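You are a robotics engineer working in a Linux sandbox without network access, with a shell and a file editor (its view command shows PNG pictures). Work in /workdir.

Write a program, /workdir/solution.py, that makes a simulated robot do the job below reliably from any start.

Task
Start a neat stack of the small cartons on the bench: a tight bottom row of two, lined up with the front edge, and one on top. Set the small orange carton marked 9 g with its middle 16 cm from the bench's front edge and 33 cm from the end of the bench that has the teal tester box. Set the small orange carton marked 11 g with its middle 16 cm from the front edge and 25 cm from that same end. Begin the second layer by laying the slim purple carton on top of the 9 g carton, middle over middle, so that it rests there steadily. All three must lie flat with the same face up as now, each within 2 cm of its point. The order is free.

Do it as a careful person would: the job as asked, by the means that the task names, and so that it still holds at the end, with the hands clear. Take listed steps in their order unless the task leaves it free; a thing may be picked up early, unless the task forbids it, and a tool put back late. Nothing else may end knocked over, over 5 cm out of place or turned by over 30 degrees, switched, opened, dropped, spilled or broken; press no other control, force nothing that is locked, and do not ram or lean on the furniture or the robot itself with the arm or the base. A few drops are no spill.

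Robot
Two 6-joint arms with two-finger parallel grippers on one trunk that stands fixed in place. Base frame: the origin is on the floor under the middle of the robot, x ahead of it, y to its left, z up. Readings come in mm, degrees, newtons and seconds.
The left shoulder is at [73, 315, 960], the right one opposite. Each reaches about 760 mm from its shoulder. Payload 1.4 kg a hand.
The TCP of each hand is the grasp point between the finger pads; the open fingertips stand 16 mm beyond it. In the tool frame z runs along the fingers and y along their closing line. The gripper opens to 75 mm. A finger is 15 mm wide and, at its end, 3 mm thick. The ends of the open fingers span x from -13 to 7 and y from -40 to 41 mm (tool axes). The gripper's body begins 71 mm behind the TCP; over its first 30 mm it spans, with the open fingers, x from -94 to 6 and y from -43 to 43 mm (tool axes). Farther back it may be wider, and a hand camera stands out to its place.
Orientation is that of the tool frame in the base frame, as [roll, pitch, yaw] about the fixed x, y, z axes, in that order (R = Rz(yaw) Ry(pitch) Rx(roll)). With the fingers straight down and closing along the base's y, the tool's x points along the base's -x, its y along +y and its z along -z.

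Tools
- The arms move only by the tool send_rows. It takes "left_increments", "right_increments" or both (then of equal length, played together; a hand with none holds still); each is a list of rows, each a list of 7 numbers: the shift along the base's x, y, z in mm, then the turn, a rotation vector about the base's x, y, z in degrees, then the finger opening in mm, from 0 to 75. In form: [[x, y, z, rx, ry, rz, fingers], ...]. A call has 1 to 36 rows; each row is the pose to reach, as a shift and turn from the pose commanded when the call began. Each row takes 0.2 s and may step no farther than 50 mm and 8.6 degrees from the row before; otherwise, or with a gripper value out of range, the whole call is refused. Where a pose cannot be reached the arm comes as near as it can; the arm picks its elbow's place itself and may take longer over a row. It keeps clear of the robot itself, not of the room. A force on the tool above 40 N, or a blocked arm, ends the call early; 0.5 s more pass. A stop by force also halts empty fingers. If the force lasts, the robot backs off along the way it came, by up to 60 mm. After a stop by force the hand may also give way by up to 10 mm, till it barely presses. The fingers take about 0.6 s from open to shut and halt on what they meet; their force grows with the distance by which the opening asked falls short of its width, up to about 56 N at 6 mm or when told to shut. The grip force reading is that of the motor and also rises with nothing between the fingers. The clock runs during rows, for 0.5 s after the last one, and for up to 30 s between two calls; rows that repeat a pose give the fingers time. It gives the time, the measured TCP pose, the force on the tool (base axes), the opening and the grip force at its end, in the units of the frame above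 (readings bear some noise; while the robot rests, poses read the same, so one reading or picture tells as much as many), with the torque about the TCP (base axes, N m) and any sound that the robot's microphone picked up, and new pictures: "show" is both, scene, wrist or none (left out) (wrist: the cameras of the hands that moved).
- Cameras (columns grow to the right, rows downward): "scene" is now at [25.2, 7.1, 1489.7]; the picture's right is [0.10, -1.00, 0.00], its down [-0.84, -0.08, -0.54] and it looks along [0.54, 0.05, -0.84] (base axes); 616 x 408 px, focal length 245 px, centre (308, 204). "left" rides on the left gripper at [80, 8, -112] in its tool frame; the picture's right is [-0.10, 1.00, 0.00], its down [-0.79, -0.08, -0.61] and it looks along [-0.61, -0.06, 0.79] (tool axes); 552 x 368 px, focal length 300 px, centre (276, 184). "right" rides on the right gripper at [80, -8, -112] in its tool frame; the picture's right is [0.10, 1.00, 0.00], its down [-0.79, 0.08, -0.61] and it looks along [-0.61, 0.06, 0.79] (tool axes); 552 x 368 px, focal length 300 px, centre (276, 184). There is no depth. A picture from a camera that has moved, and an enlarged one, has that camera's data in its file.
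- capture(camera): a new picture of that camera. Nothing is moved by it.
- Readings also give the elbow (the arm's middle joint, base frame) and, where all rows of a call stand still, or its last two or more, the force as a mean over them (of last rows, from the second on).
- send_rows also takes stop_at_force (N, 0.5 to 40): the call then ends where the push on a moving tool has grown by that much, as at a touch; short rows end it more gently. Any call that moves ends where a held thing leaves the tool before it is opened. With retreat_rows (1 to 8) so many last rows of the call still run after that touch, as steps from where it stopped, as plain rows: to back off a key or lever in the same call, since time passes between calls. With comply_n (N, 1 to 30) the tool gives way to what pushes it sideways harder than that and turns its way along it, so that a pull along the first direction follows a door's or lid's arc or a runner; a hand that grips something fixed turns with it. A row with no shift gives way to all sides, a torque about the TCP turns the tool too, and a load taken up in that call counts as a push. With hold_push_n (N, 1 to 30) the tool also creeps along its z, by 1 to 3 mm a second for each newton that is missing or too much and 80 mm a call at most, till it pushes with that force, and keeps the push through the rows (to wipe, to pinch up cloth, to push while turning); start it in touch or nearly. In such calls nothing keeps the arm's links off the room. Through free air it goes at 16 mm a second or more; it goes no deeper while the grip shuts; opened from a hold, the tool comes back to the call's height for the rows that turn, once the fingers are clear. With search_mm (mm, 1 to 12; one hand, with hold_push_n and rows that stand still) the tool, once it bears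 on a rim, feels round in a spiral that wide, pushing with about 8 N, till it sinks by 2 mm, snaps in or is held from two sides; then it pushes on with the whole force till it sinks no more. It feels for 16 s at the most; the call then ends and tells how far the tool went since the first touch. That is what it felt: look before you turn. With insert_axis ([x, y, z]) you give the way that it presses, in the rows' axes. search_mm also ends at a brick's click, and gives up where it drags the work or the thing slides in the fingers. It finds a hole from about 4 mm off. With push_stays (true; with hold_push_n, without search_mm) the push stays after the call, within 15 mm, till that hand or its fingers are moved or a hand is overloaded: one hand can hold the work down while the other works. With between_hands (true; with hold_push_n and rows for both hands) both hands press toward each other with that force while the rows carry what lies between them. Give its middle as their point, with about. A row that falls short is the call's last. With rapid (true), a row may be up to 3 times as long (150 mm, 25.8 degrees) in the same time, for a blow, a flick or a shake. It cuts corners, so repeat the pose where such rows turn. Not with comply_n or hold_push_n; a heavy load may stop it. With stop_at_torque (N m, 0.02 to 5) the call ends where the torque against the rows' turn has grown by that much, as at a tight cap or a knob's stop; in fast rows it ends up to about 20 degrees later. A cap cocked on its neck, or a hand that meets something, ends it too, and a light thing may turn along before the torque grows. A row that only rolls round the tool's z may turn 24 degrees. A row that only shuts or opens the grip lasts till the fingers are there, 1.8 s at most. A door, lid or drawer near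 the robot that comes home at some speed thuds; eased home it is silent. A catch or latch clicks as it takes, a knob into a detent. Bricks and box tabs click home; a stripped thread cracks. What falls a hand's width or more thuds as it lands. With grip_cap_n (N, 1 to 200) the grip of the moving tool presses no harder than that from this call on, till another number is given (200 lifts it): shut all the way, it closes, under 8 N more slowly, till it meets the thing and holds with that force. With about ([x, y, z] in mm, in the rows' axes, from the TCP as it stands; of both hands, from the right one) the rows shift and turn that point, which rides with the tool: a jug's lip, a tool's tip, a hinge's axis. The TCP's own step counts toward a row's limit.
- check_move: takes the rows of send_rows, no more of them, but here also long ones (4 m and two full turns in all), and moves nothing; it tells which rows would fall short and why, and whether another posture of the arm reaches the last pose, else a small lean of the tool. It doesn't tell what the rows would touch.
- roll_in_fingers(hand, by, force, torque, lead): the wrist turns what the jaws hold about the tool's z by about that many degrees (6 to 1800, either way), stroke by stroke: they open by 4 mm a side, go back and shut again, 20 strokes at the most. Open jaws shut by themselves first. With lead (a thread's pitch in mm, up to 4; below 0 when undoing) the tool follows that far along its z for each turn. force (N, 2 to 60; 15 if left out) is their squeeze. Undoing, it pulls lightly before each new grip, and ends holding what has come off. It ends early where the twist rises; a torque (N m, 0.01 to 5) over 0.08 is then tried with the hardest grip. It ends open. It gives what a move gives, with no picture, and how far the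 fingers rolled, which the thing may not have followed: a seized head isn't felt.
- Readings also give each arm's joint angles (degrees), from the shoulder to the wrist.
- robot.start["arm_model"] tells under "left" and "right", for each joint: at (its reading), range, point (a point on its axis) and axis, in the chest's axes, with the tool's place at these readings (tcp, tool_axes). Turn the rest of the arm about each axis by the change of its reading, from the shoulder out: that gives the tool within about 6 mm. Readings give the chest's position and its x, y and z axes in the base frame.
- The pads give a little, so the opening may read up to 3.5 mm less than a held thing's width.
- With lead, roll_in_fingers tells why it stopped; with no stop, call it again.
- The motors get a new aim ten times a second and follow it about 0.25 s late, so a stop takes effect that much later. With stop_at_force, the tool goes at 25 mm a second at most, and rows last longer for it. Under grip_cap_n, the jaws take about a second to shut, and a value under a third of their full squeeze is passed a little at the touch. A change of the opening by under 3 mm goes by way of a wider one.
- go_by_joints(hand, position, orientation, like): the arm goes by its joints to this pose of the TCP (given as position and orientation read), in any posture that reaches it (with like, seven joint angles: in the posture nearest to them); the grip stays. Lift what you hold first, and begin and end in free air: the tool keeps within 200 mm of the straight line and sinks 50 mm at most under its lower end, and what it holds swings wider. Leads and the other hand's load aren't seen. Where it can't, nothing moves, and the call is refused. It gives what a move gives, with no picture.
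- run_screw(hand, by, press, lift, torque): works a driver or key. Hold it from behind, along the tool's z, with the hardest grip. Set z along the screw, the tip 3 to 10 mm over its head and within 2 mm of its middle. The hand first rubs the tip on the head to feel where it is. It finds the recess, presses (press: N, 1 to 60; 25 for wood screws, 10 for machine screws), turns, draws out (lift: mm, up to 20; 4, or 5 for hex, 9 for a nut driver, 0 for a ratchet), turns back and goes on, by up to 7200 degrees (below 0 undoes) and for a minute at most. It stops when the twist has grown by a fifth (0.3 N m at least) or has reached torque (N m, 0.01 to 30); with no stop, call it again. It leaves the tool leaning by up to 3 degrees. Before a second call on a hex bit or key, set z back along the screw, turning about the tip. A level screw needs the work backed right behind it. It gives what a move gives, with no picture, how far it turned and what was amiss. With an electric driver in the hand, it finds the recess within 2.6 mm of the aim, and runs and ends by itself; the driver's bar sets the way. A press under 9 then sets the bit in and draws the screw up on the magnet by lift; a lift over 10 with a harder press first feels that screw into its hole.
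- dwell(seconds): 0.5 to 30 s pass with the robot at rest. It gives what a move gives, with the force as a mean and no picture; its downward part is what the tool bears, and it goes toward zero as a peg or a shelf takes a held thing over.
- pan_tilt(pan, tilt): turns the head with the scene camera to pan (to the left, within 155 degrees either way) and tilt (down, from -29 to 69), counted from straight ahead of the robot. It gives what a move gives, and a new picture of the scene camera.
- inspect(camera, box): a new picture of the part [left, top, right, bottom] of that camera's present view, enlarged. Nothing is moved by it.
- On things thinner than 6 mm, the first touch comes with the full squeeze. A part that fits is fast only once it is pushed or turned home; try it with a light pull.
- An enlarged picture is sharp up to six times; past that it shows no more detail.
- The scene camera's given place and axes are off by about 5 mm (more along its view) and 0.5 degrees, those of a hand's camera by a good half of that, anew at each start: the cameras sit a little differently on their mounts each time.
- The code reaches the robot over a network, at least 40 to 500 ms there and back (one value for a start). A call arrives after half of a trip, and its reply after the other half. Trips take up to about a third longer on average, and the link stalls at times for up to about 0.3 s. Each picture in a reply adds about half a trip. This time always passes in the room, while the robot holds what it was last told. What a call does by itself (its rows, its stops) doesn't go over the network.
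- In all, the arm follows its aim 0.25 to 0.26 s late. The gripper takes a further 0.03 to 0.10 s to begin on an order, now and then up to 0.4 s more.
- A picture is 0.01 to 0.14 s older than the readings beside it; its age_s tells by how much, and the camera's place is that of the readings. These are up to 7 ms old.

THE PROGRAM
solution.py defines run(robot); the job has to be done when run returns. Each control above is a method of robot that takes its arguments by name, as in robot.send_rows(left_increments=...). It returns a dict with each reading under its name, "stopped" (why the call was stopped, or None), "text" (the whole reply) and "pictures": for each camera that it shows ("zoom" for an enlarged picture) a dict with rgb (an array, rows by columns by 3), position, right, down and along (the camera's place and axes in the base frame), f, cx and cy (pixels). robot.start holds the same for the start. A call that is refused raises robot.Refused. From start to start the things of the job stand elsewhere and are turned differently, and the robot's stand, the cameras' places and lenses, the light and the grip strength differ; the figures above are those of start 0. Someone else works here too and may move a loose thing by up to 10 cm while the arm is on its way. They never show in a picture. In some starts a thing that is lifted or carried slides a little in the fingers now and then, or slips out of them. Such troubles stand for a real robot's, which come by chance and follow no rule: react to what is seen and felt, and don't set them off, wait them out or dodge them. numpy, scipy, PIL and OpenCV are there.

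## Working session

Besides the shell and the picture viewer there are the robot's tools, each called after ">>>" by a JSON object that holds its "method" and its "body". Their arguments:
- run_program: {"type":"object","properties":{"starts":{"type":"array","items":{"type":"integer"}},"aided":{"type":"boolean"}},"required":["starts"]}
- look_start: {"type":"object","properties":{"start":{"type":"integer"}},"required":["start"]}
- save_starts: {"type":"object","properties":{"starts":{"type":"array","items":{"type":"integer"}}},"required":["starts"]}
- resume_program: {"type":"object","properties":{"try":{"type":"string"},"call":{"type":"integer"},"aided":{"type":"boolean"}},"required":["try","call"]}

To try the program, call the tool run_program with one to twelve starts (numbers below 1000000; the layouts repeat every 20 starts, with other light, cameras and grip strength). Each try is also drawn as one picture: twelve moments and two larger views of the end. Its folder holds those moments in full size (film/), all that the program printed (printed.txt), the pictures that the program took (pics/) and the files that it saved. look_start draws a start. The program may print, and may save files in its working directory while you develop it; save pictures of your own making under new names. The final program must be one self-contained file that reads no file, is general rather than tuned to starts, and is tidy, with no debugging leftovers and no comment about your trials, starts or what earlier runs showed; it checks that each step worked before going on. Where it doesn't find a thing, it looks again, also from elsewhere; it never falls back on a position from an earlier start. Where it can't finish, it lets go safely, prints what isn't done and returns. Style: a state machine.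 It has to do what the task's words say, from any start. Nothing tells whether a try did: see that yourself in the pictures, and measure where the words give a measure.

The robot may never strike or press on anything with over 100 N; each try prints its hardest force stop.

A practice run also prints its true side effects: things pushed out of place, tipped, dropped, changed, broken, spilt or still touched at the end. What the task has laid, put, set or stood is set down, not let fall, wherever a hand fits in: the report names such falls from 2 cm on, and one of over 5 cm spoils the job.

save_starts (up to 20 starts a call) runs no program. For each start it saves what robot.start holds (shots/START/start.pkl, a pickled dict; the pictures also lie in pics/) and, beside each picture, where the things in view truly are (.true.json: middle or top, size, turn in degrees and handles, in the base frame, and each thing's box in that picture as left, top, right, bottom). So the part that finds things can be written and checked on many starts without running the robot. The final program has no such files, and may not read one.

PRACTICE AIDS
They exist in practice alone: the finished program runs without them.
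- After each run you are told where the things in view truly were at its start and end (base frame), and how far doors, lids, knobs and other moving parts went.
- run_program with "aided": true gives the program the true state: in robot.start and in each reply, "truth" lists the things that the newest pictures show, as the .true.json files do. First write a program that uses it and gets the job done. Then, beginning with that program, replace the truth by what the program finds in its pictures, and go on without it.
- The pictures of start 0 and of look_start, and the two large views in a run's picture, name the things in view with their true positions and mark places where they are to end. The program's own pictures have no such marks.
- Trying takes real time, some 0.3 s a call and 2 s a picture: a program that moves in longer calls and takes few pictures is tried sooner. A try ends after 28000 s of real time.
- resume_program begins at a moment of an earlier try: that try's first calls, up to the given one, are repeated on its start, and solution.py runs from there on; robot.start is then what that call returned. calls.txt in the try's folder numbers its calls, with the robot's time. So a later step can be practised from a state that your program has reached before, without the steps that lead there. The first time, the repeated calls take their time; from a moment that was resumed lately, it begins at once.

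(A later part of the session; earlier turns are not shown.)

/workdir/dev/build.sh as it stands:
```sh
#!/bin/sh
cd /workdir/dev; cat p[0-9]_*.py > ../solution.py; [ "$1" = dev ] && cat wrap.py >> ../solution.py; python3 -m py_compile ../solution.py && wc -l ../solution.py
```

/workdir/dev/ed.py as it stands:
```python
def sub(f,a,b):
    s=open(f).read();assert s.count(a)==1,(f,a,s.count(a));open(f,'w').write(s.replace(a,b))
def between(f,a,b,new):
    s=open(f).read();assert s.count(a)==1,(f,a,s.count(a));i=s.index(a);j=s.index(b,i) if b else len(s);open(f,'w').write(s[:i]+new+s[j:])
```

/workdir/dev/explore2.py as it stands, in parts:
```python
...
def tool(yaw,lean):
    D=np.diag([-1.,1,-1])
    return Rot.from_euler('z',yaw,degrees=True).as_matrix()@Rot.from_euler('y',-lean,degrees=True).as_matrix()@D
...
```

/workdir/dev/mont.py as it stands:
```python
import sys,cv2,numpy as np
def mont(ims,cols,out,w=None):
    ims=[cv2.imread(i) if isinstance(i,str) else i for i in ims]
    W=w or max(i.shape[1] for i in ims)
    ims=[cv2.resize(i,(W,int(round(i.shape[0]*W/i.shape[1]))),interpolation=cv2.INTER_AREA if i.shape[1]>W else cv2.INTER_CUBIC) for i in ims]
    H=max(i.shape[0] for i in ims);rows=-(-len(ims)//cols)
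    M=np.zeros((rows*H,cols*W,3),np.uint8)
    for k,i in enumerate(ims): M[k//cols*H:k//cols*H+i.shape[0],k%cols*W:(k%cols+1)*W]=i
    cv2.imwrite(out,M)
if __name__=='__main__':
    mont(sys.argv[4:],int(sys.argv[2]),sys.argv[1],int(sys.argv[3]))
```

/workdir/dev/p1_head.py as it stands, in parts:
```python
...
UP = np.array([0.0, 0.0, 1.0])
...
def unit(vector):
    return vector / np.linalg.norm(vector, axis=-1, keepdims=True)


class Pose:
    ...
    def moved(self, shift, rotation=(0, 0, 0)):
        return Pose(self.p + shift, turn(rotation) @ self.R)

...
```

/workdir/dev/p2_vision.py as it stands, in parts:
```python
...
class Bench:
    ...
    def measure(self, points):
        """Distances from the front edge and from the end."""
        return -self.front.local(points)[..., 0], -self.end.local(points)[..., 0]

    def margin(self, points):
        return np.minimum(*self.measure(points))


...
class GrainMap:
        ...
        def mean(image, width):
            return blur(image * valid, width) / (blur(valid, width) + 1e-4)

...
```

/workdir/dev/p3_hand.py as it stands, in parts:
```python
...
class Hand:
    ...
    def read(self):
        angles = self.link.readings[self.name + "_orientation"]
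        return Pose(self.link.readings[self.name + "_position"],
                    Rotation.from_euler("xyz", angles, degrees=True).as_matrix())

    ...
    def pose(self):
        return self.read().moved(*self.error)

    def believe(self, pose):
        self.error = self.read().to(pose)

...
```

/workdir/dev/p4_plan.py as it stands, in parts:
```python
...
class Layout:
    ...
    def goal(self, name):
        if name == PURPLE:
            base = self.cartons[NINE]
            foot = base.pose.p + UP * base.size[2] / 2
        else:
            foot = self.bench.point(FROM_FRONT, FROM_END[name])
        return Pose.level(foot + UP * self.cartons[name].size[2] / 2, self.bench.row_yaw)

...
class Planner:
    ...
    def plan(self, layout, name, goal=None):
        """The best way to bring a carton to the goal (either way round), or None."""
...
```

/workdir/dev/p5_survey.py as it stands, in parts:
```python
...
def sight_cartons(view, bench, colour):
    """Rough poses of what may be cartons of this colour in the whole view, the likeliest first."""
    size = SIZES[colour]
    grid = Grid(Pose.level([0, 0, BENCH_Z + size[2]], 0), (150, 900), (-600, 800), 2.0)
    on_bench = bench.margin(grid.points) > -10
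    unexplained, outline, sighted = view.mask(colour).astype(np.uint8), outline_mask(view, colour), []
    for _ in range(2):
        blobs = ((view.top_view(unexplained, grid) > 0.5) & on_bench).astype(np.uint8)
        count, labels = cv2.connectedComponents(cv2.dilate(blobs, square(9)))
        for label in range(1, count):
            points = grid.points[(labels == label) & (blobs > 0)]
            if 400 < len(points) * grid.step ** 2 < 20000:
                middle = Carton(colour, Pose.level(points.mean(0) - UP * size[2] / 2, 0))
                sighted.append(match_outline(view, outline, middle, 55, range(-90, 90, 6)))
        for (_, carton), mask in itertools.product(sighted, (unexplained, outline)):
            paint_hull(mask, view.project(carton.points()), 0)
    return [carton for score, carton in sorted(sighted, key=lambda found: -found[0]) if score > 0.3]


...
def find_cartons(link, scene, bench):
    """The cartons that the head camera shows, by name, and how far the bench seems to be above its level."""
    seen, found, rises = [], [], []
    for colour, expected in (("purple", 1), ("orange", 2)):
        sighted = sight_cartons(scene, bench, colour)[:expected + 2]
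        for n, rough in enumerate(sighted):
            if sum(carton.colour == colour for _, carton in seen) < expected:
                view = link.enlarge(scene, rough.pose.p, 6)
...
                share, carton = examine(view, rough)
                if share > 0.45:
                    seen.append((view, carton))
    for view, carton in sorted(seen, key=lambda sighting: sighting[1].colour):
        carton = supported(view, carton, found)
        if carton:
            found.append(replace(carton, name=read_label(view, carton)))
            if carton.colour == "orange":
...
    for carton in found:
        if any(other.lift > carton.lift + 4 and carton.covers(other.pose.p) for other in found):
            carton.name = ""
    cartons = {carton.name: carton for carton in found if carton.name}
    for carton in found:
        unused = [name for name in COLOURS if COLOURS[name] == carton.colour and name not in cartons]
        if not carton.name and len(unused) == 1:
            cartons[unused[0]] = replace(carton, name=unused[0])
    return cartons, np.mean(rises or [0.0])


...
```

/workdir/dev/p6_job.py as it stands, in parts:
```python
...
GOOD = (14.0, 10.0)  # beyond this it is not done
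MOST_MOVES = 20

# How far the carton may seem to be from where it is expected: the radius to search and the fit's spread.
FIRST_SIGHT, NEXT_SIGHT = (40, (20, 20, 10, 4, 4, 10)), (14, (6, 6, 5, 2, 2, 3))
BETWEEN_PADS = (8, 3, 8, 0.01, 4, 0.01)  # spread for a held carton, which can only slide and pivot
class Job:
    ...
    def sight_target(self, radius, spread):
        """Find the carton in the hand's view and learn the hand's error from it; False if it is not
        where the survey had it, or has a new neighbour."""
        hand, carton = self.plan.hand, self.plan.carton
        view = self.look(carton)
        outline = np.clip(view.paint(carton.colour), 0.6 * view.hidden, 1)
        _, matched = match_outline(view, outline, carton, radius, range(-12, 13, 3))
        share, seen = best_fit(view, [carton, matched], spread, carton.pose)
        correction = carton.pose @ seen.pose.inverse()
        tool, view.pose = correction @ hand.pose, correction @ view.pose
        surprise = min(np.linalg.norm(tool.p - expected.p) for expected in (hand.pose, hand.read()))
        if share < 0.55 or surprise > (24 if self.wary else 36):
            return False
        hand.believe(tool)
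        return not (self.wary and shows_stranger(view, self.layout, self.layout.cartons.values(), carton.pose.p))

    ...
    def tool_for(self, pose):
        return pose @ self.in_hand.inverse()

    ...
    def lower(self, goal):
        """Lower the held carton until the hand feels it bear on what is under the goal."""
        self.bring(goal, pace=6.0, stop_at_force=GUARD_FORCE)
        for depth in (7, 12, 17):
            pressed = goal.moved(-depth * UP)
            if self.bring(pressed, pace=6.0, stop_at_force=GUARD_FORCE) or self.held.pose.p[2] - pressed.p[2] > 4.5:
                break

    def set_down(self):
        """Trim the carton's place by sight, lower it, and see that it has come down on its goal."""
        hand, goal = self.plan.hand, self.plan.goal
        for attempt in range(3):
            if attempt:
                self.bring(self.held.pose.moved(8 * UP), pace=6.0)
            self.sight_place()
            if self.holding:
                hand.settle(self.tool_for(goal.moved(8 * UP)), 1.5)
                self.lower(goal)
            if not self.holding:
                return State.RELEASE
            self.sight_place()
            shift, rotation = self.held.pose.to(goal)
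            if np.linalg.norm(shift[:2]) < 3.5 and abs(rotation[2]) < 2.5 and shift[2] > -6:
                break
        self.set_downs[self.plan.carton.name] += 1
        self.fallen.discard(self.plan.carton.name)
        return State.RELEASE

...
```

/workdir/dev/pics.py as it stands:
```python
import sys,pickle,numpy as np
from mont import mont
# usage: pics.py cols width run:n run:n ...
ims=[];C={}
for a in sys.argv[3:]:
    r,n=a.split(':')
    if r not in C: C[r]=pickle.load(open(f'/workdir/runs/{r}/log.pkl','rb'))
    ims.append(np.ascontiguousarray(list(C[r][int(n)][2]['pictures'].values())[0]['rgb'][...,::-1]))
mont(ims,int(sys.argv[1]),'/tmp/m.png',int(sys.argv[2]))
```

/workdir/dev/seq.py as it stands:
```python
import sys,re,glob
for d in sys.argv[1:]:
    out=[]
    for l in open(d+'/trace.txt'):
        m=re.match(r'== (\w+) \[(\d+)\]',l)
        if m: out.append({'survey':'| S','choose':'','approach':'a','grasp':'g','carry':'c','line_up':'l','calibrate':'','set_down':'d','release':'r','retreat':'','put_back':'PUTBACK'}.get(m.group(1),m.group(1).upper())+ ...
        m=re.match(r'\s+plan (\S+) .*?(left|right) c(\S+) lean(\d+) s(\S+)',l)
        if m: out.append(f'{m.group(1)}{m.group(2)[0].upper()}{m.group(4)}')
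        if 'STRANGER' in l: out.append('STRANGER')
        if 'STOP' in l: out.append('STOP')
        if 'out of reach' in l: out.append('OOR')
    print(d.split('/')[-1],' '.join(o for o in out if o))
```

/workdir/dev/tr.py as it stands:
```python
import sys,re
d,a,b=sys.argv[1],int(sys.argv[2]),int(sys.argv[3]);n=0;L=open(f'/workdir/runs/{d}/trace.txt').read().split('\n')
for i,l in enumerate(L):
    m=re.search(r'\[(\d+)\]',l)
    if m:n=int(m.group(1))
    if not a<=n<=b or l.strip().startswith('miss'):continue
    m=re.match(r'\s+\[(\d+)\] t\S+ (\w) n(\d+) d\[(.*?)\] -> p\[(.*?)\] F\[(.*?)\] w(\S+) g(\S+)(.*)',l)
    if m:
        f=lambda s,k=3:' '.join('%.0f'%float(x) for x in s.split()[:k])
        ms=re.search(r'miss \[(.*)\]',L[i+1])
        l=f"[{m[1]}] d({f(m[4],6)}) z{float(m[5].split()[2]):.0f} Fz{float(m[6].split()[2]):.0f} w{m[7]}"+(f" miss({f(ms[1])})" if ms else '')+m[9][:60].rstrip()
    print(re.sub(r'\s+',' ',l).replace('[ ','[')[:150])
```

>>> {"method": "run_program", "body": {"starts": [16,17,21,28,33,34], "aided": true}}

```text
start 16: the program ran to its end; ended at 199 s after 96 calls; force stops 0; side effects: none; picture: runs/008_start16/film.png
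truly, at the start (base frame, mm): 9 g roller box middle [503.0, 242.0, 811.0], turned -180.0 degrees; bench top top [750.0, 550.0, 800.0], turned -180.0 degrees; 11 g roller box middle [529.0, -82.0, 811.0], turned -180.0 degrees; 12 mm spark plug box middle [608.0, 2.0, 811.0], turned -180.0 degrees; sundries drawer middle [543.0, 69.0, 679.0], slid to 0.0 (shut 0.0, open 330.0); plugs drawer middle [543.0, 550.0, 679.0], slid to 0.0 (shut 0.0, open 330.0)
truly, at the end (base frame, mm): 9 g roller box middle [508.0, 74.0, 811.0], turned 89.0 degrees; bench top top [750.0, 550.0, 800.0], turned -180.0 degrees; 11 g roller box middle [510.0, 0.0, 811.0], turned -90.0 degrees; 12 mm spark plug box middle [508.0, 72.0, 833.0], turned 91.0 degrees
truly, parts that move: sundries drawer slides from 0 (shut) to 330 (open) mm: 0 at the start, 0 to 0 on the way, 0 at the end; plugs drawer slides from 0 (shut) to 330 (open) mm: 0 at the start, 0 to 0 on the way, 0 at the end; tester power switch turns from -12 (shut) to 12 (open) degrees: -12 at the start, -12 to -12 on the way, -12 at the end; test button slides from 0 (shut) to 4 (open) mm: -0 at the start, -0 to -0 on the way, -0 at the end
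Done: the three cartons are stacked.

start 17: the program ran to its end; ended at 225 s after 131 calls; force stops 0; side effects: none; picture: runs/008_start17/film.png
truly, at the start (base frame, mm): 9 g roller box middle [436.0, 42.0, 811.0], turned 180.0 degrees; bench top top [700.0, 450.0, 800.0], turned 180.0 degrees; 11 g roller box middle [416.0, -298.0, 811.0], turned 180.0 degrees; 12 mm spark plug box middle [469.0, -234.0, 811.0], turned 180.0 degrees; plugs drawer middle [493.0, 450.0, 679.0], slid to 0.0 (shut 0.0, open 330.0); sundries drawer middle [493.0, -32.0, 679.0], slid to 0.0 (shut 0.0, open 330.0); 743 drive belt pack middle [712.0, 461.0, 811.0], turned -83.0 degrees
truly, at the end (base frame, mm): 9 g roller box middle [457.0, -18.0, 811.0], turned -90.0 degrees; bench top top [700.0, 450.0, 800.0], turned 180.0 degrees; 11 g roller box middle [459.0, -98.0, 811.0], turned -90.0 degrees; 12 mm spark plug box middle [456.0, -17.0, 833.0], turned -90.0 degrees
truly, parts that move: plugs drawer slides from 0 (shut) to 330 (open) mm: 0 at the start, 0 to 0 on the way, 0 at the end; sundries drawer slides from 0 (shut) to 330 (open) mm: 0 at the start, 0 to 0 on the way, 0 at the end
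Done: the three cartons are stacked.

start 21: the program ran to its end; ended at 186 s after 98 calls; force stops 0; side effects: none; picture: runs/008_start21/film.png
truly, at the start (base frame, mm): 9 g roller box middle [490.0, 137.0, 811.0], turned 180.0 degrees; bench top top [750.0, 500.0, 800.0], turned 180.0 degrees; 11 g roller box middle [507.0, -173.0, 811.0], turned 180.0 degrees; 12 mm spark plug box middle [638.0, -127.0, 811.0], turned 180.0 degrees; plugs drawer middle [543.0, 500.0, 679.0], slid to 0.0 (shut 0.0, open 330.0); sundries drawer middle [543.0, 18.0, 679.0], slid to 0.0 (shut 0.0, open 330.0)
truly, at the end (base frame, mm): 9 g roller box middle [506.0, 26.0, 811.0], turned 89.0 degrees; bench top top [750.0, 500.0, 800.0], turned 180.0 degrees; 11 g roller box middle [508.0, -47.0, 811.0], turned -91.0 degrees; 12 mm spark plug box middle [505.0, 27.0, 833.0], turned -90.0 degrees
truly, parts that move: plugs drawer slides from 0 (shut) to 330 (open) mm: 0 at the start, 0 to 0 on the way, 0 at the end; sundries drawer slides from 0 (shut) to 330 (open) mm: 0 at the start, 0 to 0 on the way, 0 at the end; tester power switch turns from -12 (shut) to 12 (open) degrees: -12 at the start, -12 to -12 on the way, -12 at the end; test button slides from 0 (shut) to 4 (open) mm: -0 at the start, -0 to -0 on the way, -0 at the end
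Done: the three cartons are stacked.

start 28: the program ran to its end; ended at 168 s after 97 calls; force stops 0; side effects: none; picture: runs/008_start28/film.png
truly, at the start (base frame, mm): 9 g roller box middle [512.0, 162.0, 811.0], turned 180.0 degrees; bench top top [750.0, 550.0, 800.0], turned 180.0 degrees; 11 g roller box middle [472.0, -103.0, 811.0], turned 180.0 degrees; 12 mm spark plug box middle [658.0, -81.0, 811.0], turned 180.0 degrees
truly, at the end (base frame, mm): 9 g roller box middle [510.0, 76.0, 811.0], turned 91.0 degrees; bench top top [750.0, 550.0, 800.0], turned 180.0 degrees; 11 g roller box middle [508.0, -4.0, 811.0], turned -90.0 degrees; 12 mm spark plug box middle [510.0, 76.0, 833.0], turned -89.0 degrees
truly, parts that move: sundries drawer slides from 0 (shut) to 330 (open) mm: 0 at the start, 0 to 0 on the way, 0 at the end; plugs drawer slides from 0 (shut) to 330 (open) mm: 0 at the start, 0 to 0 on the way, 0 at the end; tester power switch turns from -12 (shut) to 12 (open) degrees: -12 at the start, -12 to -12 on the way, -12 at the end; test button slides from 0 (shut) to 4 (open) mm: -0 at the start, -0 to -0 on the way, -0 at the end
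Done: the three cartons are stacked.

start 33: the program ran to its end; ended at 154 s after 91 calls; force stops 0; side effects: none; picture: runs/008_start33/film.png
truly, at the start (base frame, mm): 9 g roller box middle [399.0, 144.0, 811.0], turned 180.0 degrees; bench top top [650.0, 500.0, 800.0], turned 180.0 degrees; 11 g roller box middle [394.0, -239.0, 811.0], turned 180.0 degrees; 12 mm spark plug box middle [426.0, -184.0, 811.0], turned 180.0 degrees; plugs drawer middle [443.0, 500.0, 679.0], slid to 0.0 (shut 0.0, open 330.0); sundries drawer middle [443.0, 18.0, 679.0], slid to 0.0 (shut 0.0, open 330.0); indicator bulb middle [650.0, -185.0, 832.0], turned 180.0 degrees; bulb rack middle [650.0, -239.0, 812.0], turned 180.0 degrees; 743 drive belt pack middle [662.0, 511.0, 811.0], turned -83.0 degrees
truly, at the end (base frame, mm): 9 g roller box middle [408.0, 30.0, 811.0], turned 90.0 degrees; bench top top [650.0, 500.0, 800.0], turned 180.0 degrees; 11 g roller box middle [409.0, -49.0, 811.0], turned -90.0 degrees; 12 mm spark plug box middle [408.0, 28.0, 833.0], turned -91.0 degrees; plugs drawer middle [443.0, 500.0, 679.0], slid to 0.0 (shut 0.0, open 330.0)
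truly, parts that move: plugs drawer slides from 0 (shut) to 330 (open) mm: 0 at the start, 0 to 0 on the way, 0 at the end; sundries drawer slides from 0 (shut) to 330 (open) mm: 0 at the start, 0 to 0 on the way, 0 at the end
Not done: not set in place: 9 g carton, purple carton.

start 34: the program ran to its end; ended at 178 s after 107 calls; force stops 0; side effects: none; picture: runs/008_start34/film.png
truly, at the start (base frame, mm): 9 g roller box middle [492.0, 159.0, 811.0], turned -180.0 degrees; bench top top [750.0, 500.0, 800.0], turned -180.0 degrees; 11 g roller box middle [512.0, -140.0, 811.0], turned -180.0 degrees; 12 mm spark plug box middle [630.0, -6.0, 811.0], turned -180.0 degrees; sundries drawer middle [543.0, 19.0, 679.0], slid to 0.0 (shut 0.0, open 330.0); plugs drawer middle [543.0, 500.0, 679.0], slid to 0.0 (shut 0.0, open 330.0)
truly, at the end (base frame, mm): 9 g roller box middle [509.0, 23.0, 811.0], turned 90.0 degrees; bench top top [750.0, 500.0, 800.0], turned -180.0 degrees; 11 g roller box middle [508.0, -50.0, 811.0], turned -90.0 degrees; 12 mm spark plug box middle [511.0, 23.0, 833.0], turned 91.0 degrees
truly, parts that move: sundries drawer slides from 0 (shut) to 330 (open) mm: 0 at the start, 0 to 0 on the way, 0 at the end; plugs drawer slides from 0 (shut) to 330 (open) mm: 0 at the start, 0 to 0 on the way, 0 at the end; tester power switch turns from -12 (shut) to 12 (open) degrees: -12 at the start, -12 to -12 on the way, -12 at the end; test button slides from 0 (shut) to 4 (open) mm: -0 at the start, -0 to -0 on the way, -0 at the end
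Done: the three cartons are stacked.
```

```bash
cd /workdir/dev; python3 seq.py ../runs/008_start*; python3 tr.py 008_start33 84 100 | tail -9; python3 tr.py 008_start34 45 82 | cut -c1-140 | grep -A32 "== line_up" | head -40
```

```text
008_start16 | S0 | S6 9L20 a g c l d r | S33 11R30 a g c l d r | S61 purpleL40 a g c l d r | S91
008_start17 | S0 | S6 9R20 a g c STOP r | S25 9R20 a ABORT | S34 9R30 a ABORT | S43 9R8 a g c l d r | S70 11R20 a g c l d r | S100 purpleR20 a g c l d r | S126
008_start21 | S0 | S6 11R25 a ABORT | S14 9L35 a g c l d r | S41 11R25 a g c l d r | S66 purpleR35 a g c l d r | S93
008_start28 | S0 | S6 9L20 a g c l d r | S32 11R30 a g c l d r | S60 purpleR45 a g c l d r | S92
008_start33 | S0 | S6 9L20 a g c l d r | S31 11R20 a g c l d r | S58 purpleR20 a g c l d r | S86
008_start34 | S0 11R25 a g ABORT | S14 11R25 a g c l d r | S45 9L30 a g c l d r | S74 purpleL45 a g c l d r | S102
 [89] fit purple q1.00 d[-12.4 -1.2 22. 0. 0. -1.4] at[402.4 27.2 833.5] yaw89.5 tilt0.0
 [90] fit orange q0.84 d[0. -0. 0. -0. -0. 0.] at[403.5 -47.9 811. ] yaw90.0 tilt0.0
 [91] fit orange q0.47 d[0.3 -0.5 0. 0. 0. -2.2] at[940.6 45.3 811. ] yaw-0.1 tilt0.0
 rise 5.8
 11 g carton [403.5 -47.9 811. ] yaw 90.0 tilt 0.0 off [-0. 2. 0.]
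 purple carton [414.9 28.1 811.5] yaw 89.5 tilt 0.0 off [-525.7 -17.2 -22. ]
 9 g carton [940.6 45.3 811. ] yaw -0.1 tilt 0.0 off [537.1 15.3 0. ]
== choose [91]

== line_up [63]
 [64] fit orange q0.84 d[1.2 -1.2 -0.4 0.8 -0. 0. ] at[511.9 44.7 833.4] yaw-90.3 tilt1.0 TRUE [510.0, 50.0, 833.0] 91.0 5
 grain 0.79 d[1.8 7.5 0.8 2. -0.3 1. ]
[65] d(-5 -21 -21 -2 1 -0) z834 Fz1 w49.4 miss(-1 0 -3)
== set_down [65]
 [66] fit orange q0.87 d[-0.2 0.1 -0.5 0.1 -0. 0. ] at[509.3 28.1 817.4] yaw-90.4 tilt0.3 TRUE [506.0, 27.0, 816.0] 90.0 2
 grain 0.78 d[0.4 0.5 -0.4 0.2 -0. -0.1]
[67] d(2 -2 4 -1 0 0) z834 Fz-0 w49.4 miss(-2 1 -2)
[68] d(4 -1 12 -1 -2 -0) z836 Fz-2 w49.4 miss(1 -1 0)
[69] d(-5 3 -23 1 2 -0) z830 Fz4 w49.4 miss(1 -0 2)
[70] d(-1 0 -9 1 0 0) z830 Fz2 w49.4 miss(0 -2 8)
 [71] fit orange q0.86 d[0.5 0. 0.9 -1.4 0. -0. ] at[511.6 25.3 813.3] yaw-90.3 tilt1.9 TRUE [508.0, 23.0, 811.0] 90.0 1
 grain 0.73 d[0.1 0.1 0.4 -0.1 0.1 -0. ]
 error [3.7 15.2 -6.5 2.6 4. 1.4] held [511.8 25.4 813.7] yaw -90.4 tilt 2.0
 TRUE [508.0, 23.0, 811.0] 90.0 1
== release [71]
[72] d(1 -0 5 -0 -0 -0) z830 Fz3 w49.4 miss(1 0 -1)
[73] d(0 0 0 0 -0 -0) z829 Fz2 w63.4
== retreat [73]
[74] d(5 20 108 -2 -2 -0) z914 Fz-2 w63.4 miss(1 -1 1)
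== survey [74]
[75] d(-346 466 82 10 38 117) z1006 Fz-2 w74.4 miss(-0 1 -1)
 [77] fit purple q1.00 d[-0. 0. 0. 0. -0. 0.] at[633.3 -7.4 811.5] yaw-0.7 tilt0.0
 [78] fit orange q0.90 d[0. -0. -0. 0. 0. -0.] at[510.9 22.5 811. ] yaw89.5 tilt0.0
 [79] fit orange q0.90 d[0. 0. 0. -0. -0. 0.1] at[510.6 -50. 811. ] yaw89.4 tilt0.0
 rise 3.0
 9 g carton [510.9 22.5 811. ] yaw 89.5 tilt 0.0 off [-0. -5.3 0. ]
 11 g carton [510.6 -50. 811. ] yaw 89.4 tilt 0.0 off [0.2 2.2 0. ]
 purple carton [633.3 -7.4 811.5] yaw -0.7 tilt 0.0 off [122.4 -29.9 -22. ]
== choose [79]
 plan purple carton left c7.4 lean45 s-27 o49.0 h24 stop[85.7 -20.9] bend[0. 0.] goal[510.9 22.5 833.5] -90
== approach [80]
[81] d(403 -520 -125 12 -46 -26) z884 Fz-1 w49.6 miss(1 -1 1)
```

```bash
cd /workdir/dev; cat > t25.py <<'E'
import re,glob,sys,numpy as np
np.set_printoptions(precision=1,suppress=True,linewidth=200)
R={}
v=lambda s:np.array([float(x) for x in s.split()])
for p in sorted(glob.glob('../runs/'+sys.argv[1])):
    st=None;held=None
    for l in open(p+'/trace.txt'):
        m=re.match(r'\s+plan (\S+) .*?(left|right) c\S+ lean(\d+).*goal\[(.*?)\] (\S+)',l)
        if m:name,hand,lean,goal=m[1],m[2],int(m[3]),v(m[4]);held=None;first=None
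        m=re.match(r'== (\w+)',l)
        if m:st=m[1]
        m=re.search(r'held \[(.*?)\]',l)
        if m and st=='set_down':held=v(m[1])
        m=re.match(r'\s+(9|11|purple)( g)? carton \[(.*?)\]',l)
        if m and held is not None and m[1]==name:
            s=v(m[3]);f=np.array([1,-1 if hand=='left' else 1,1])
            if np.linalg.norm(s-goal)<15:R.setdefault((name=='purple',hand),[]).append(np.r_[lean,((held-goal)*f),((s-held)*f)[:2],((s-goal)*f)[:2]])
            held=None
print('lean | held-goal x fwd z | survey-held x fwd | survey-goal x fwd')
for k,A in R.items():
    A=np.array(A);print(k,len(A),'mean',A.mean(0),'sd',A.std(0))
A=np.array(R[(False,'left')]+R[(False,'right')]);print(A[np.argsort(A[:,0])][:,[0,2,5,7]].T)
E
python3 t25.py '00[678]_start*'; python3 pics.py 3 500 008_start33:88 008_start33:91 008_start17:32
```

```text
lean | held-goal x fwd z | survey-held x fwd | survey-goal x fwd
(False, 'right') 22 mean [22.2 -0.5  1.4  0.3 -0.1  0.9 -0.6  2.3] sd [5.  0.9 0.8 1.2 0.6 1.1 1.1 1.5]
(False, 'left') 19 mean [22.4 -0.4  1.1  0.9 -0.4  1.2 -0.8  2.3] sd [5.  1.1 0.8 1.4 0.6 1.3 1.2 1.6]
(True, 'right') 16 mean [29.4  0.1  1.  -0.5  0.2 -1.2  0.4 -0.2] sd [8.6 1.  1.2 0.7 0.5 2.7 1.2 2.5]
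(True, 'left') 9 mean [33.9  0.6  0.6  3.7 -0.3  1.4  0.3  2.1] sd [9.1 1.8 1.3 6.1 1.  3.7 2.7 4. ]
[[ 8.  20.  20.  20.  20.  20.  20.  20.  20.  20.  20.  20.  20.  20.  20.  20.  20.  20.  20.  20.  20.  20.  20.  20.  20.  20.  20.  20.  20.  25.  25.  25.  25.  25.  30.  30.  30.  30.  30.
  35.  35. ]
 [ 3.1  2.9  0.7  0.3 -0.2  0.1  1.3  0.6  1.4  0.6  1.3  0.3  0.8  1.2  0.6  1.3  1.9  0.   1.   1.3  0.5  2.2  1.2  0.8  1.3  0.7  0.9  0.8  1.9  2.6  2.   1.4  1.2  2.1  0.4  2.7  2.5  2.4  1.
   1.6  0.7]
 [ 0.8  0.7  1.7 -0.   0.7  0.9  1.7  1.1  1.1  2.8  2.7  2.   3.6 -0.8 -1.1  1.3 -0.1  0.3  2.4  2.   0.   0.5  0.1  0.3  2.3  1.   0.8  1.2 -1.  -0.7  1.8 -0.7  1.   2.4  1.   3.1  2.9  2.3  0.6
   0.5 -1.3]
 [ 3.9  3.6  2.4  0.3  0.5  1.   3.   1.7  2.5  3.4  4.   2.3  4.4  0.4 -0.5  2.6  1.8  0.3  3.4  3.3  0.5  2.7  1.3  1.1  3.6  1.7  1.7  2.   0.9  1.9  3.8  0.7  2.2  4.5  1.4  5.8  5.4  4.7  1.6
   2.1 -0.6]]Traceback (most recent call last):
  File "/workdir/dev/pics.py", line 8, in <module>
    ims.append(np.ascontiguousarray(list(C[r][int(n)][2]['pictures'].values())[0]['rgb'][...,::-1]))
                                    ~~~~~~~~~~~~~~~~~~~~~~~~~~~~~~~~~~~~~~~~~~^^^
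IndexError: list index out of range
```

View /tmp/m.png

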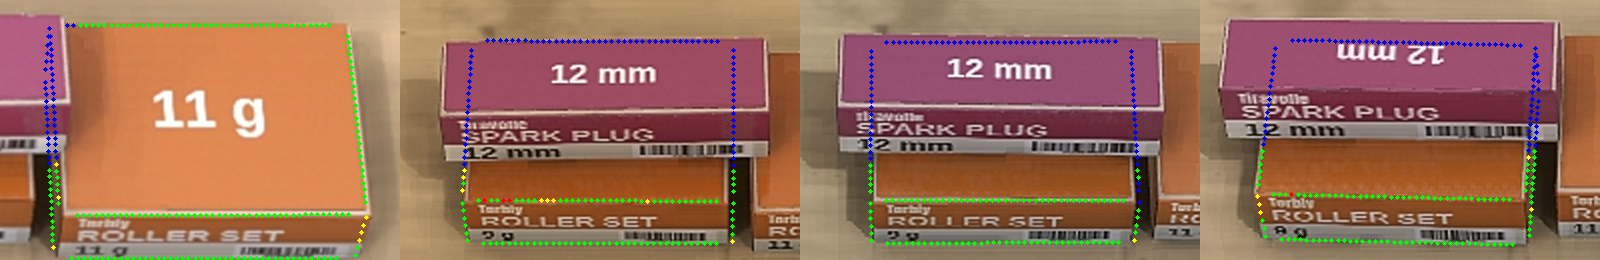

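```bash
cd /workdir/dev; python3 tr.py 008_start17 17 52 | cut -c1-140 | grep -v "^ \[.*fit.*tilt0.0$" | head -60
```

```text
 [17] fit orange q0.85 d[-2. -1.1 -0.3 -0.5 -2.6 -0.1] at[437.6 39.1 810.7] yaw-0.1 tilt2.6 TRUE [404.0, 4.0, 811.0] -178.0 0
[18] d(-2 2 10 0 -4 -1) z827 Fz-1 w74.9 miss(1 2 -1)
 [19] fit orange q0.84 d[-1.2 2.3 1.8 -0.2 -0.2 0.3] at[438.5 42.5 812.8] yaw0.3 tilt0.3 TRUE [404.0, 4.0, 811.0] -178.0 0
[20] d(0 0 0 -0 -0 0) z827 Fz-1 w49.8
 error [40.8 18.9 -6.7 -3.3 4.5 -5.2] held [439.6 38.6 811. ] yaw -0.3 tilt 0.4
 TRUE [404.0, 2.0, 811.0] -178.0 0
== carry [20]
[21] d(3 4 30 -0 -1 1) z851 Fz-3 w49.8 miss(1 -1 -0)
 [22] fit orange q0.92 d[-0.8 0.1 1. -0. 0.3 0. ] at[439.4 39.4 835.7] yaw0.1 tilt0.4 TRUE [404.0, 3.0, 834.0] -178.0 0
[23] d(20 -62 -13 -8 -5 89) z848 Fz-1 w22.0 miss(-3 10 -2) STOP stopped in row 27 (right hand): the held thing left th
== release [23]
[24] d(0 0 0 0 0 0) z848 Fz0 w64.5
== retreat [24]
[25] d(-2 -15 98 1 -1 0) z940 Fz-2 w64.5 miss(0 1 5)
== survey [25]
[26] d(-291 -488 62 -4 29 -106) z1010 Fz-3 w75.2 miss(-2 -1 4)
 rise 4.3
 11 g carton [418.3 -300.5 811. ] yaw -0.1 tilt 0.0 off [-44.8 -198.2 0. ]
 9 g carton [436.2 -42.4 811. ] yaw 65.5 tilt 0.0 off [-27. -20. 0.]
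 purple carton [472.2 -236.5 811.5] yaw -0.2 tilt 0.0 off [36. -194.2 -22. ]
== choose [30]
 plan 9 g carton right c0.3 lean20 s0 o75.0 h24 stop[0. 0.] bend[0. 0.] goal[463.2 -22.3 811. ] 90
== approach [31]
[32] d(261 457 -118 2 -26 94) z898 Fz1 w75.2 miss(1 0 3)
 [33] fit orange q0.36 d[35. 21.2 -2. -0.4 1.3 -2.5] at[471.1 -21.2 809. ] yaw63.1 tilt1.4 TRUE [433.0, -41.0, 811.0] -114.0 0
== abort [33]
== retreat [33]
[34] d(-4 -14 105 2 -2 0) z989 Fz-3 w75.2 miss(1 1 4)
== survey [34]
[35] d(-256 -443 13 -2 29 -94) z1010 Fz-3 w75.2 miss(0 -0 3)
 rise 4.3
 11 g carton [418.3 -300.5 811. ] yaw -0.1 tilt 0.0 off [-44.8 -198.3 0. ]
 9 g carton [436.2 -42.4 811. ] yaw 65.6 tilt 0.0 off [-27. -20.1 0. ]
 purple carton [472.2 -236.6 811.5] yaw -0.2 tilt 0.0 off [36. -194.2 -22. ]
== choose [39]
 plan 9 g carton right c0.6 lean30 s0 o75.0 h24 stop[0. 0.] bend[0. 0.] goal[463.2 -22.3 811. ] 90
== approach [40]
[41] d(256 447 -121 6 -36 92) z893 Fz2 w75.2 miss(1 -0 1)
 [42] fit orange q0.34 d[32. 11.2 1.7 -1. 1.7 -2.6] at[468.2 -31.2 812.7] yaw63.0 tilt1.9 TRUE [433.0, -41.0, 811.0] -114.0 0
== abort [42]
== retreat [42]
[43] d(-6 -20 100 1 -2 0) z982 Fz-1 w75.2 miss(2 1 6)
== survey [43]
[44] d(-251 -427 21 -5 39 -92) z1010 Fz-3 w75.2 miss(-1 -1 3)
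 rise 4.2
 11 g carton [418.3 -300.5 811. ] yaw -0.1 tilt 0.0 off [-44.8 -198.3 0. ]
 9 g carton [436.1 -42.4 811. ] yaw 65.6 tilt 0.0 off [-27. -20.1 0. ]
 purple carton [472.2 -236.5 811.5] yaw -0.2 tilt 0.0 off [36. -194.2 -22. ]
== choose [48]
 plan 9 g carton right c0.7 lean8 s0 o75.0 h24 stop[0. 0.] bend[0. 0.] goal[463.2 -22.2 811. ] 90
== approach [49]
[50] d(267 468 -116 -4 -14 95) z901 Fz3 w75.2 miss(2 -1 5)
 [51] fit orange q0.91 d[39.1 35.6 -5.6 1.1 -0.5 -2.3] at[475.2 -6.8 805.4] yaw63.3 tilt1.2 TRUE [433.0, -41.0, 811.0] -114.0 0
[52] d(35 39 -14 2 0 -2) z883 Fz-1 w75.2 miss(-1 1 1)
```

```bash
cd /workdir/dev; python3 tr.py 008_start17 10 17 | cut -c1-150; sed -i 's/^    ims.append(np.asc/    while not C[r][int(n)][2]["pictures"]: n=int(n)+1\n    ims.append(np.asc/' pics.py; python3 pics.py 3 500 008_start33:88 008_start33:91 008_start17:13
```

```text
 [10] fit orange q0.91 d[0. -0. -0. 0. -0. -0.] at[439.6 40.1 811. ] yaw0.0 tilt0.0
 rise -0.6
 11 g carton [418.3 -300.5 811. ] yaw -0.1 tilt 0.0 off [-44.8 -198.3 0. ]
 9 g carton [439.6 40.1 811. ] yaw 0.0 tilt 0.0 off [-23.5 62.3 0. ]
 purple carton [472.1 -236.6 811.5] yaw -0.3 tilt 0.0 off [32.5 -276.7 -22. ]
== choose [10]
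 plan 9 g carton right c0.8 lean20 s0 o75.0 h24 stop[0. 0.] bend[0. -0.] goal[463.2 -22.2 811. ] 90
== approach [11]
[12] d(255 554 -118 -5 -19 30) z890 Fz2 w74.9 miss(2 1 2)
 [13] fit orange q0.68 d[-19. -2.9 2.1 3.5 -1.1 3.4] at[420.6 37.3 813.1] yaw3.4 tilt3.7 TRUE [406.0, 6.0, 811.0] -178.0 0
[14] d(-22 -3 7 5 -2 4) z883 Fz0 w74.9 miss(1 0 -0)
 [15] fit orange q0.64 d[-15.1 -13. 2.4 0.3 -0.6 1.8] at[424.5 27.1 813.4] yaw1.8 tilt0.7 TRUE [404.0, 4.0, 811.0] -178.0 0
== grasp [15]
[16] d(-0 -17 -66 -1 0 1) z830 Fz1 w74.9 miss(1 2 2)
 [17] fit orange q0.85 d[-2. -1.1 -0.3 -0.5 -2.6 -0.1] at[437.6 39.1 810.7] yaw-0.1 tilt2.6 TRUE [404.0, 4.0, 811.0] -178.0 0
```

View /tmp/m.png

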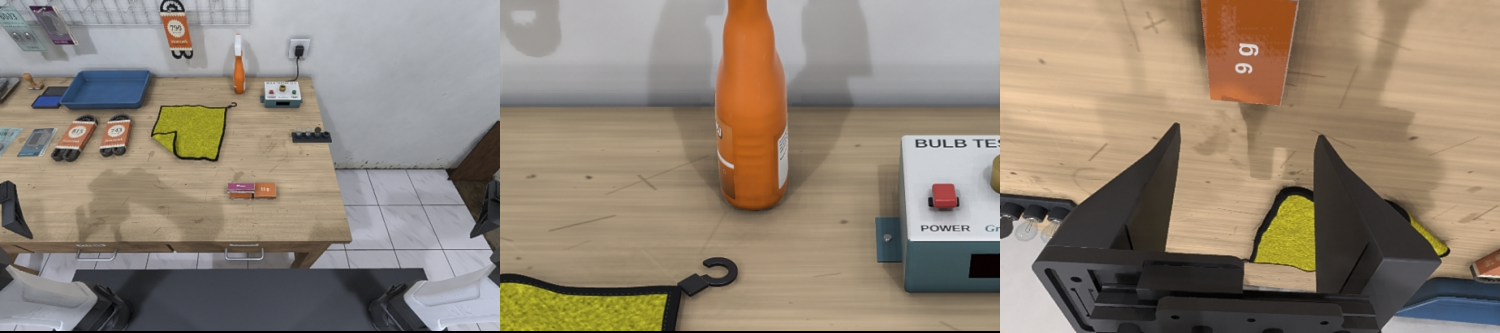

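```bash
cd /workdir/dev; grep -h "error" ../runs/00[5678]_start*/trace.txt | python3 -c "
import sys,re,numpy as np
A=np.array([[float(x) for x in re.search(r'\[(.*?)\]',l)[1].split()] for l in sys.stdin]);print(np.sort(np.linalg.norm(A[:,:3],axis=1))[-25:].round(0),np.sort(np.linalg.norm(A[:,3:],axis=1))[-12:].round(1))"
cat > /tmp/e.py <<'E'
from ed import *
f='p6_job.py'
between(f,"        surprise = min(","        hand.believe(tool)\n        return not",'''        if share < 0.55 or np.linalg.norm(tool.p - hand.read().p) > MOST_HAND_ERROR + 12 * (not self.wary):
            return False
''')
sub(f,"MOST_MOVES = 20\n","MOST_MOVES = 20\nMOST_HAND_ERROR = 25.0  # a carton that seems farther off than this has been moved\nPRESS_DRIFT = 2.0  # the leaning hand slides a carton this far forward as it presses it down\n")
sub(f,"""        hand, goal = self.plan.hand, self.plan.goal
        for attempt""","""        hand, goal = self.plan.hand, self.plan.goal
        aim = goal.moved(PRESS_DRIFT * unit(hand.pose.R[:, 0] * [1, 1, 0]))
        for attempt""")
sub(f,"self.tool_for(goal.moved(8 * UP)), 1.5)\n                self.lower(goal)","self.tool_for(aim.moved(8 * UP)), 1.5)\n                self.lower(aim)")
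f='p5_survey.py'
sub(f,"    on_bench = bench.margin(grid.points) > -10\n","    on_bench = (bench.margin(grid.points) > -10) & (bench.measure(grid.points)[0] < 540)\n")
sub(f,"if share > 0.45:","if share > 0.6:")
E
PYTHONPATH=. python3 /tmp/e.py; ./build.sh dev; sed -n '/^def find_cartons/,/^def shows/p' p5_survey.py
```

```text
[20. 20. 20. 20. 20. 20. 20. 20. 20. 20. 21. 21. 21. 21. 21. 21. 21. 21.
 22. 22. 22. 22. 22. 24. 45.] [7.2 7.5 7.5 7.6 7.6 7.6 7.6 7.6 7.8 7.9 8.7 8.7]
1468 ../solution.py
def find_cartons(link, scene, bench):
    """The cartons that the head camera shows, by name, and how far the bench seems to be above its level."""
    seen, found, rises = [], [], []
    for colour, expected in (("purple", 1), ("orange", 2)):
        sighted = sight_cartons(scene, bench, colour)[:expected + 2]
        for n, rough in enumerate(sighted):
            if sum(carton.colour == colour for _, carton in seen) < expected:
                view = link.enlarge(scene, rough.pose.p, 6)
                hide_cartons(view, [carton for _, carton in seen] + sighted[n + 1:])
                share, carton = examine(view, rough)
                if share > 0.6:
                    seen.append((view, carton))
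    for view, carton in sorted(seen, key=lambda sighting: sighting[1].colour):
        carton = supported(view, carton, found)
        if carton:
            found.append(replace(carton, name=read_label(view, carton)))
            if carton.colour == "orange":
                rises.append(fit_edges(view, carton, carton.pose, FLAT_AT_ANY_HEIGHT, SHORT_REACH)[1].lift - carton.lift)
    for carton in found:
        if any(other.lift > carton.lift + 4 and carton.covers(other.pose.p) for other in found):
            carton.name = ""
    cartons = {carton.name: carton for carton in found if carton.name}
    for carton in found:
        unused = [name for name in COLOURS if COLOURS[name] == carton.colour and name not in cartons]
        if not carton.name and len(unused) == 1:
            cartons[unused[0]] = replace(carton, name=unused[0])
    return cartons, np.mean(rises or [0.0])


def shows_stranger(view, layout, cartons, centre):
```

```bash
cd /workdir/dev; ls; wc -l p*.py; cat build.sh; cat p1_head.py
```

```text
build.sh
col.py
ed.py
explore1.py
explore2.py
hv.py
kin.py
lib.py
mkcases.py
mont.py
p1_head.py
p2_vision.py
p3_hand.py
p4_plan.py
p5_survey.py
p6_job.py
pics.py
seq.py
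sv.py
t1.py
t10.py
t11.py
t12.py
t13.py
t14.py
t15.py
t16.py
t17.py
t18.py
t19.py
t2.py
t20.py
t21.py
t22.py
t23.py
t24.py
t25.py
t3.py
t4.py
t5.py
t6.py
t7.py
t8.py
t9.py
tr.py
vis0.py
wrap.py
  180 p1_head.py
  356 p2_vision.py
  225 p3_hand.py
  221 p4_plan.py
  122 p5_survey.py
  309 p6_job.py
   10 pics.py
 1423 total
#!/bin/sh
cd /workdir/dev; cat p[0-9]_*.py > ../solution.py; [ "$1" = dev ] && cat wrap.py >> ../solution.py; python3 -m py_compile ../solution.py && wc -l ../solution.py
"""Stack three small cartons on the bench: two in a tight row, the purple one on top.

The head camera surveys the bench and the cartons. The arm's readings are some millimetres and
degrees off, so the hand cameras guide each grasp (by the carton's edges) and each set-down (by
the wood grain, matched against the head camera's picture). Lengths are in mm, angles in degrees.
"""
import itertools
from collections import Counter, namedtuple
from dataclasses import dataclass, replace
from enum import Enum, auto

import cv2
import numpy as np
from scipy.optimize import lsq_linear
from scipy.spatial.transform import Rotation

BENCH_Z = 800.0
NINE, ELEVEN, PURPLE = "9 g carton", "11 g carton", "purple carton"
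SIZES = {"orange": np.array([70.0, 50.0, 22.0]), "purple": np.array([86.0, 23.0, 23.0])}
FROM_FRONT = 160.0
FROM_END = {NINE: 330.0, ELEVEN: 250.0}
UP = np.array([0.0, 0.0, 1.0])


# ---------------------------------------------------------------- geometry

def turn(vector):
    return Rotation.from_rotvec(vector, degrees=True).as_matrix()


def turn_vector(matrix):
    return Rotation.from_matrix(matrix).as_rotvec(degrees=True)


def wrap(angle, period=360.0):
    return (angle + period / 2) % period - period / 2


def unit(vector):
    return vector / np.linalg.norm(vector, axis=-1, keepdims=True)


class Pose:
    """A position p with axes R; a @ b chains two poses."""

    def __init__(self, p, R):
        self.p, self.R = np.array(p, float), np.array(R, float)

    @classmethod
    def level(cls, p, yaw):
        return cls(p, turn(UP * yaw))

    def __matmul__(self, other):
        return Pose(self.p + self.R @ other.p, self.R @ other.R)

    def inverse(self):
        return Pose(-self.p @ self.R, self.R.T)

    def place(self, points):
        return np.asarray(points, float) @ self.R.T + self.p

    def local(self, points):
        return (np.asarray(points, float) - self.p) @ self.R

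    def moved(self, shift, rotation=(0, 0, 0)):
        return Pose(self.p + shift, turn(rotation) @ self.R)

    def at_height(self, z):
        return Pose([*self.p[:2], z], self.R)

    def to(self, other):
        """The shift and the rotation vector that lead from this pose to the other."""
        return other.p - self.p, turn_vector(other.R @ self.R.T)

    def towards(self, other, share):
        shift, rotation = self.to(other)
        return self.moved(shift * share, rotation * share)

    @property
    def yaw(self):
        return np.degrees(np.arctan2(self.R[1, 0], self.R[0, 0]))

    @property
    def tilt(self):
        return np.degrees(np.arccos(np.clip(self.R[2, 2], -1, 1)))


def in_steps(poses, pace):
    """Straight lines from the first pose through the others, in steps of pace mm or pace / 5.5 degrees at most."""
    steps = []
    for start, end in zip(poses, poses[1:]):
        shift, rotation = start.to(end)
        count = int(max(np.linalg.norm(shift), 5.5 * np.linalg.norm(rotation)) / pace) + 1
        steps += [start.towards(end, (n + 1) / count) for n in range(count)]
    return steps


@dataclass
class Carton:
    """A carton whose x runs along its length and whose z is the face nearest to up."""
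    colour: str
    pose: Pose
    name: str = ""

    @property
    def size(self):
        return SIZES[self.colour]

    @property
    def lift(self):
        """How far its middle is above that of a carton lying on the bench."""
        return self.pose.p[2] - BENCH_Z - self.size[2] / 2

    def at(self, pose):
        return replace(self, pose=pose)

    def shifted(self, shift):
        return self.at(self.pose.moved(shift))

    def points(self, counts=(2, 2, 2)):
        ticks = [np.linspace(-0.5, 0.5, n) for n in counts]
        return self.pose.place(np.array(list(itertools.product(*ticks))) * self.size)

    def sweep(self, poses):
        """Points all over the carton at each of these poses."""
        return np.array([self.at(pose).points((7, 4, 2)) for pose in poses])

    def distance(self, points):
        """Signed distance of points from the carton's surface."""
        beyond = np.abs(self.pose.local(points)) - self.size / 2
        return np.linalg.norm(np.maximum(beyond, 0), axis=-1) + np.minimum(beyond.max(-1), 0)

    def covers(self, point):
        """Whether the point is straight over or under the carton."""
        return bool(np.all(np.abs(self.pose.local([*point[:2], self.pose.p[2]])[:2]) < self.size[:2] / 2))


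class Grid:
    """A level raster; its rows run along the x of its frame and its columns along y."""

    def __init__(self, frame, xs, ys, step):
        self.step = step
        self.xs, self.ys = np.arange(*xs, step), np.arange(*ys, step)
        self.frame = frame
        x, y = np.meshgrid(self.xs, self.ys, indexing="ij")
        self.points = frame.place(np.stack([x, y, np.zeros_like(x)], -1))

    @classmethod
    def around(cls, centre, z, radius, step):
        return cls(Pose.level([centre[0], centre[1], z], 0), (-radius, radius), (-radius, radius), step)

    def pixels(self, points):
        local = self.frame.local(points)
        return np.stack([local[..., 1] - self.ys[0], local[..., 0] - self.xs[0]], -1) / self.step


def blur(image, sigma):
    return cv2.GaussianBlur(image.astype(np.float32), (0, 0), sigma)


def square(side):
    return np.ones((side, side), np.uint8)


def sample(image, pixels, border=0.0):
    pixels = pixels.astype(np.float32)
    return cv2.remap(image.astype(np.float32, copy=False), pixels[..., 0], pixels[..., 1],
                     cv2.INTER_LINEAR, borderValue=border)


def paint_hull(mask, pixels, value=1):
    corners = np.round(np.clip(pixels, -2000, 2000) * 16).astype(np.int32)
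    cv2.fillConvexPoly(mask, cv2.convexHull(corners), value, shift=4)


def peak_offset(before, at, after):
    """Where a peak lies between its two neighbouring samples, from -0.5 to 0.5."""
    return np.clip(0.5 * (before - after) / np.minimum(before - 2 * at + after, -1e-9), -0.5, 0.5)
```

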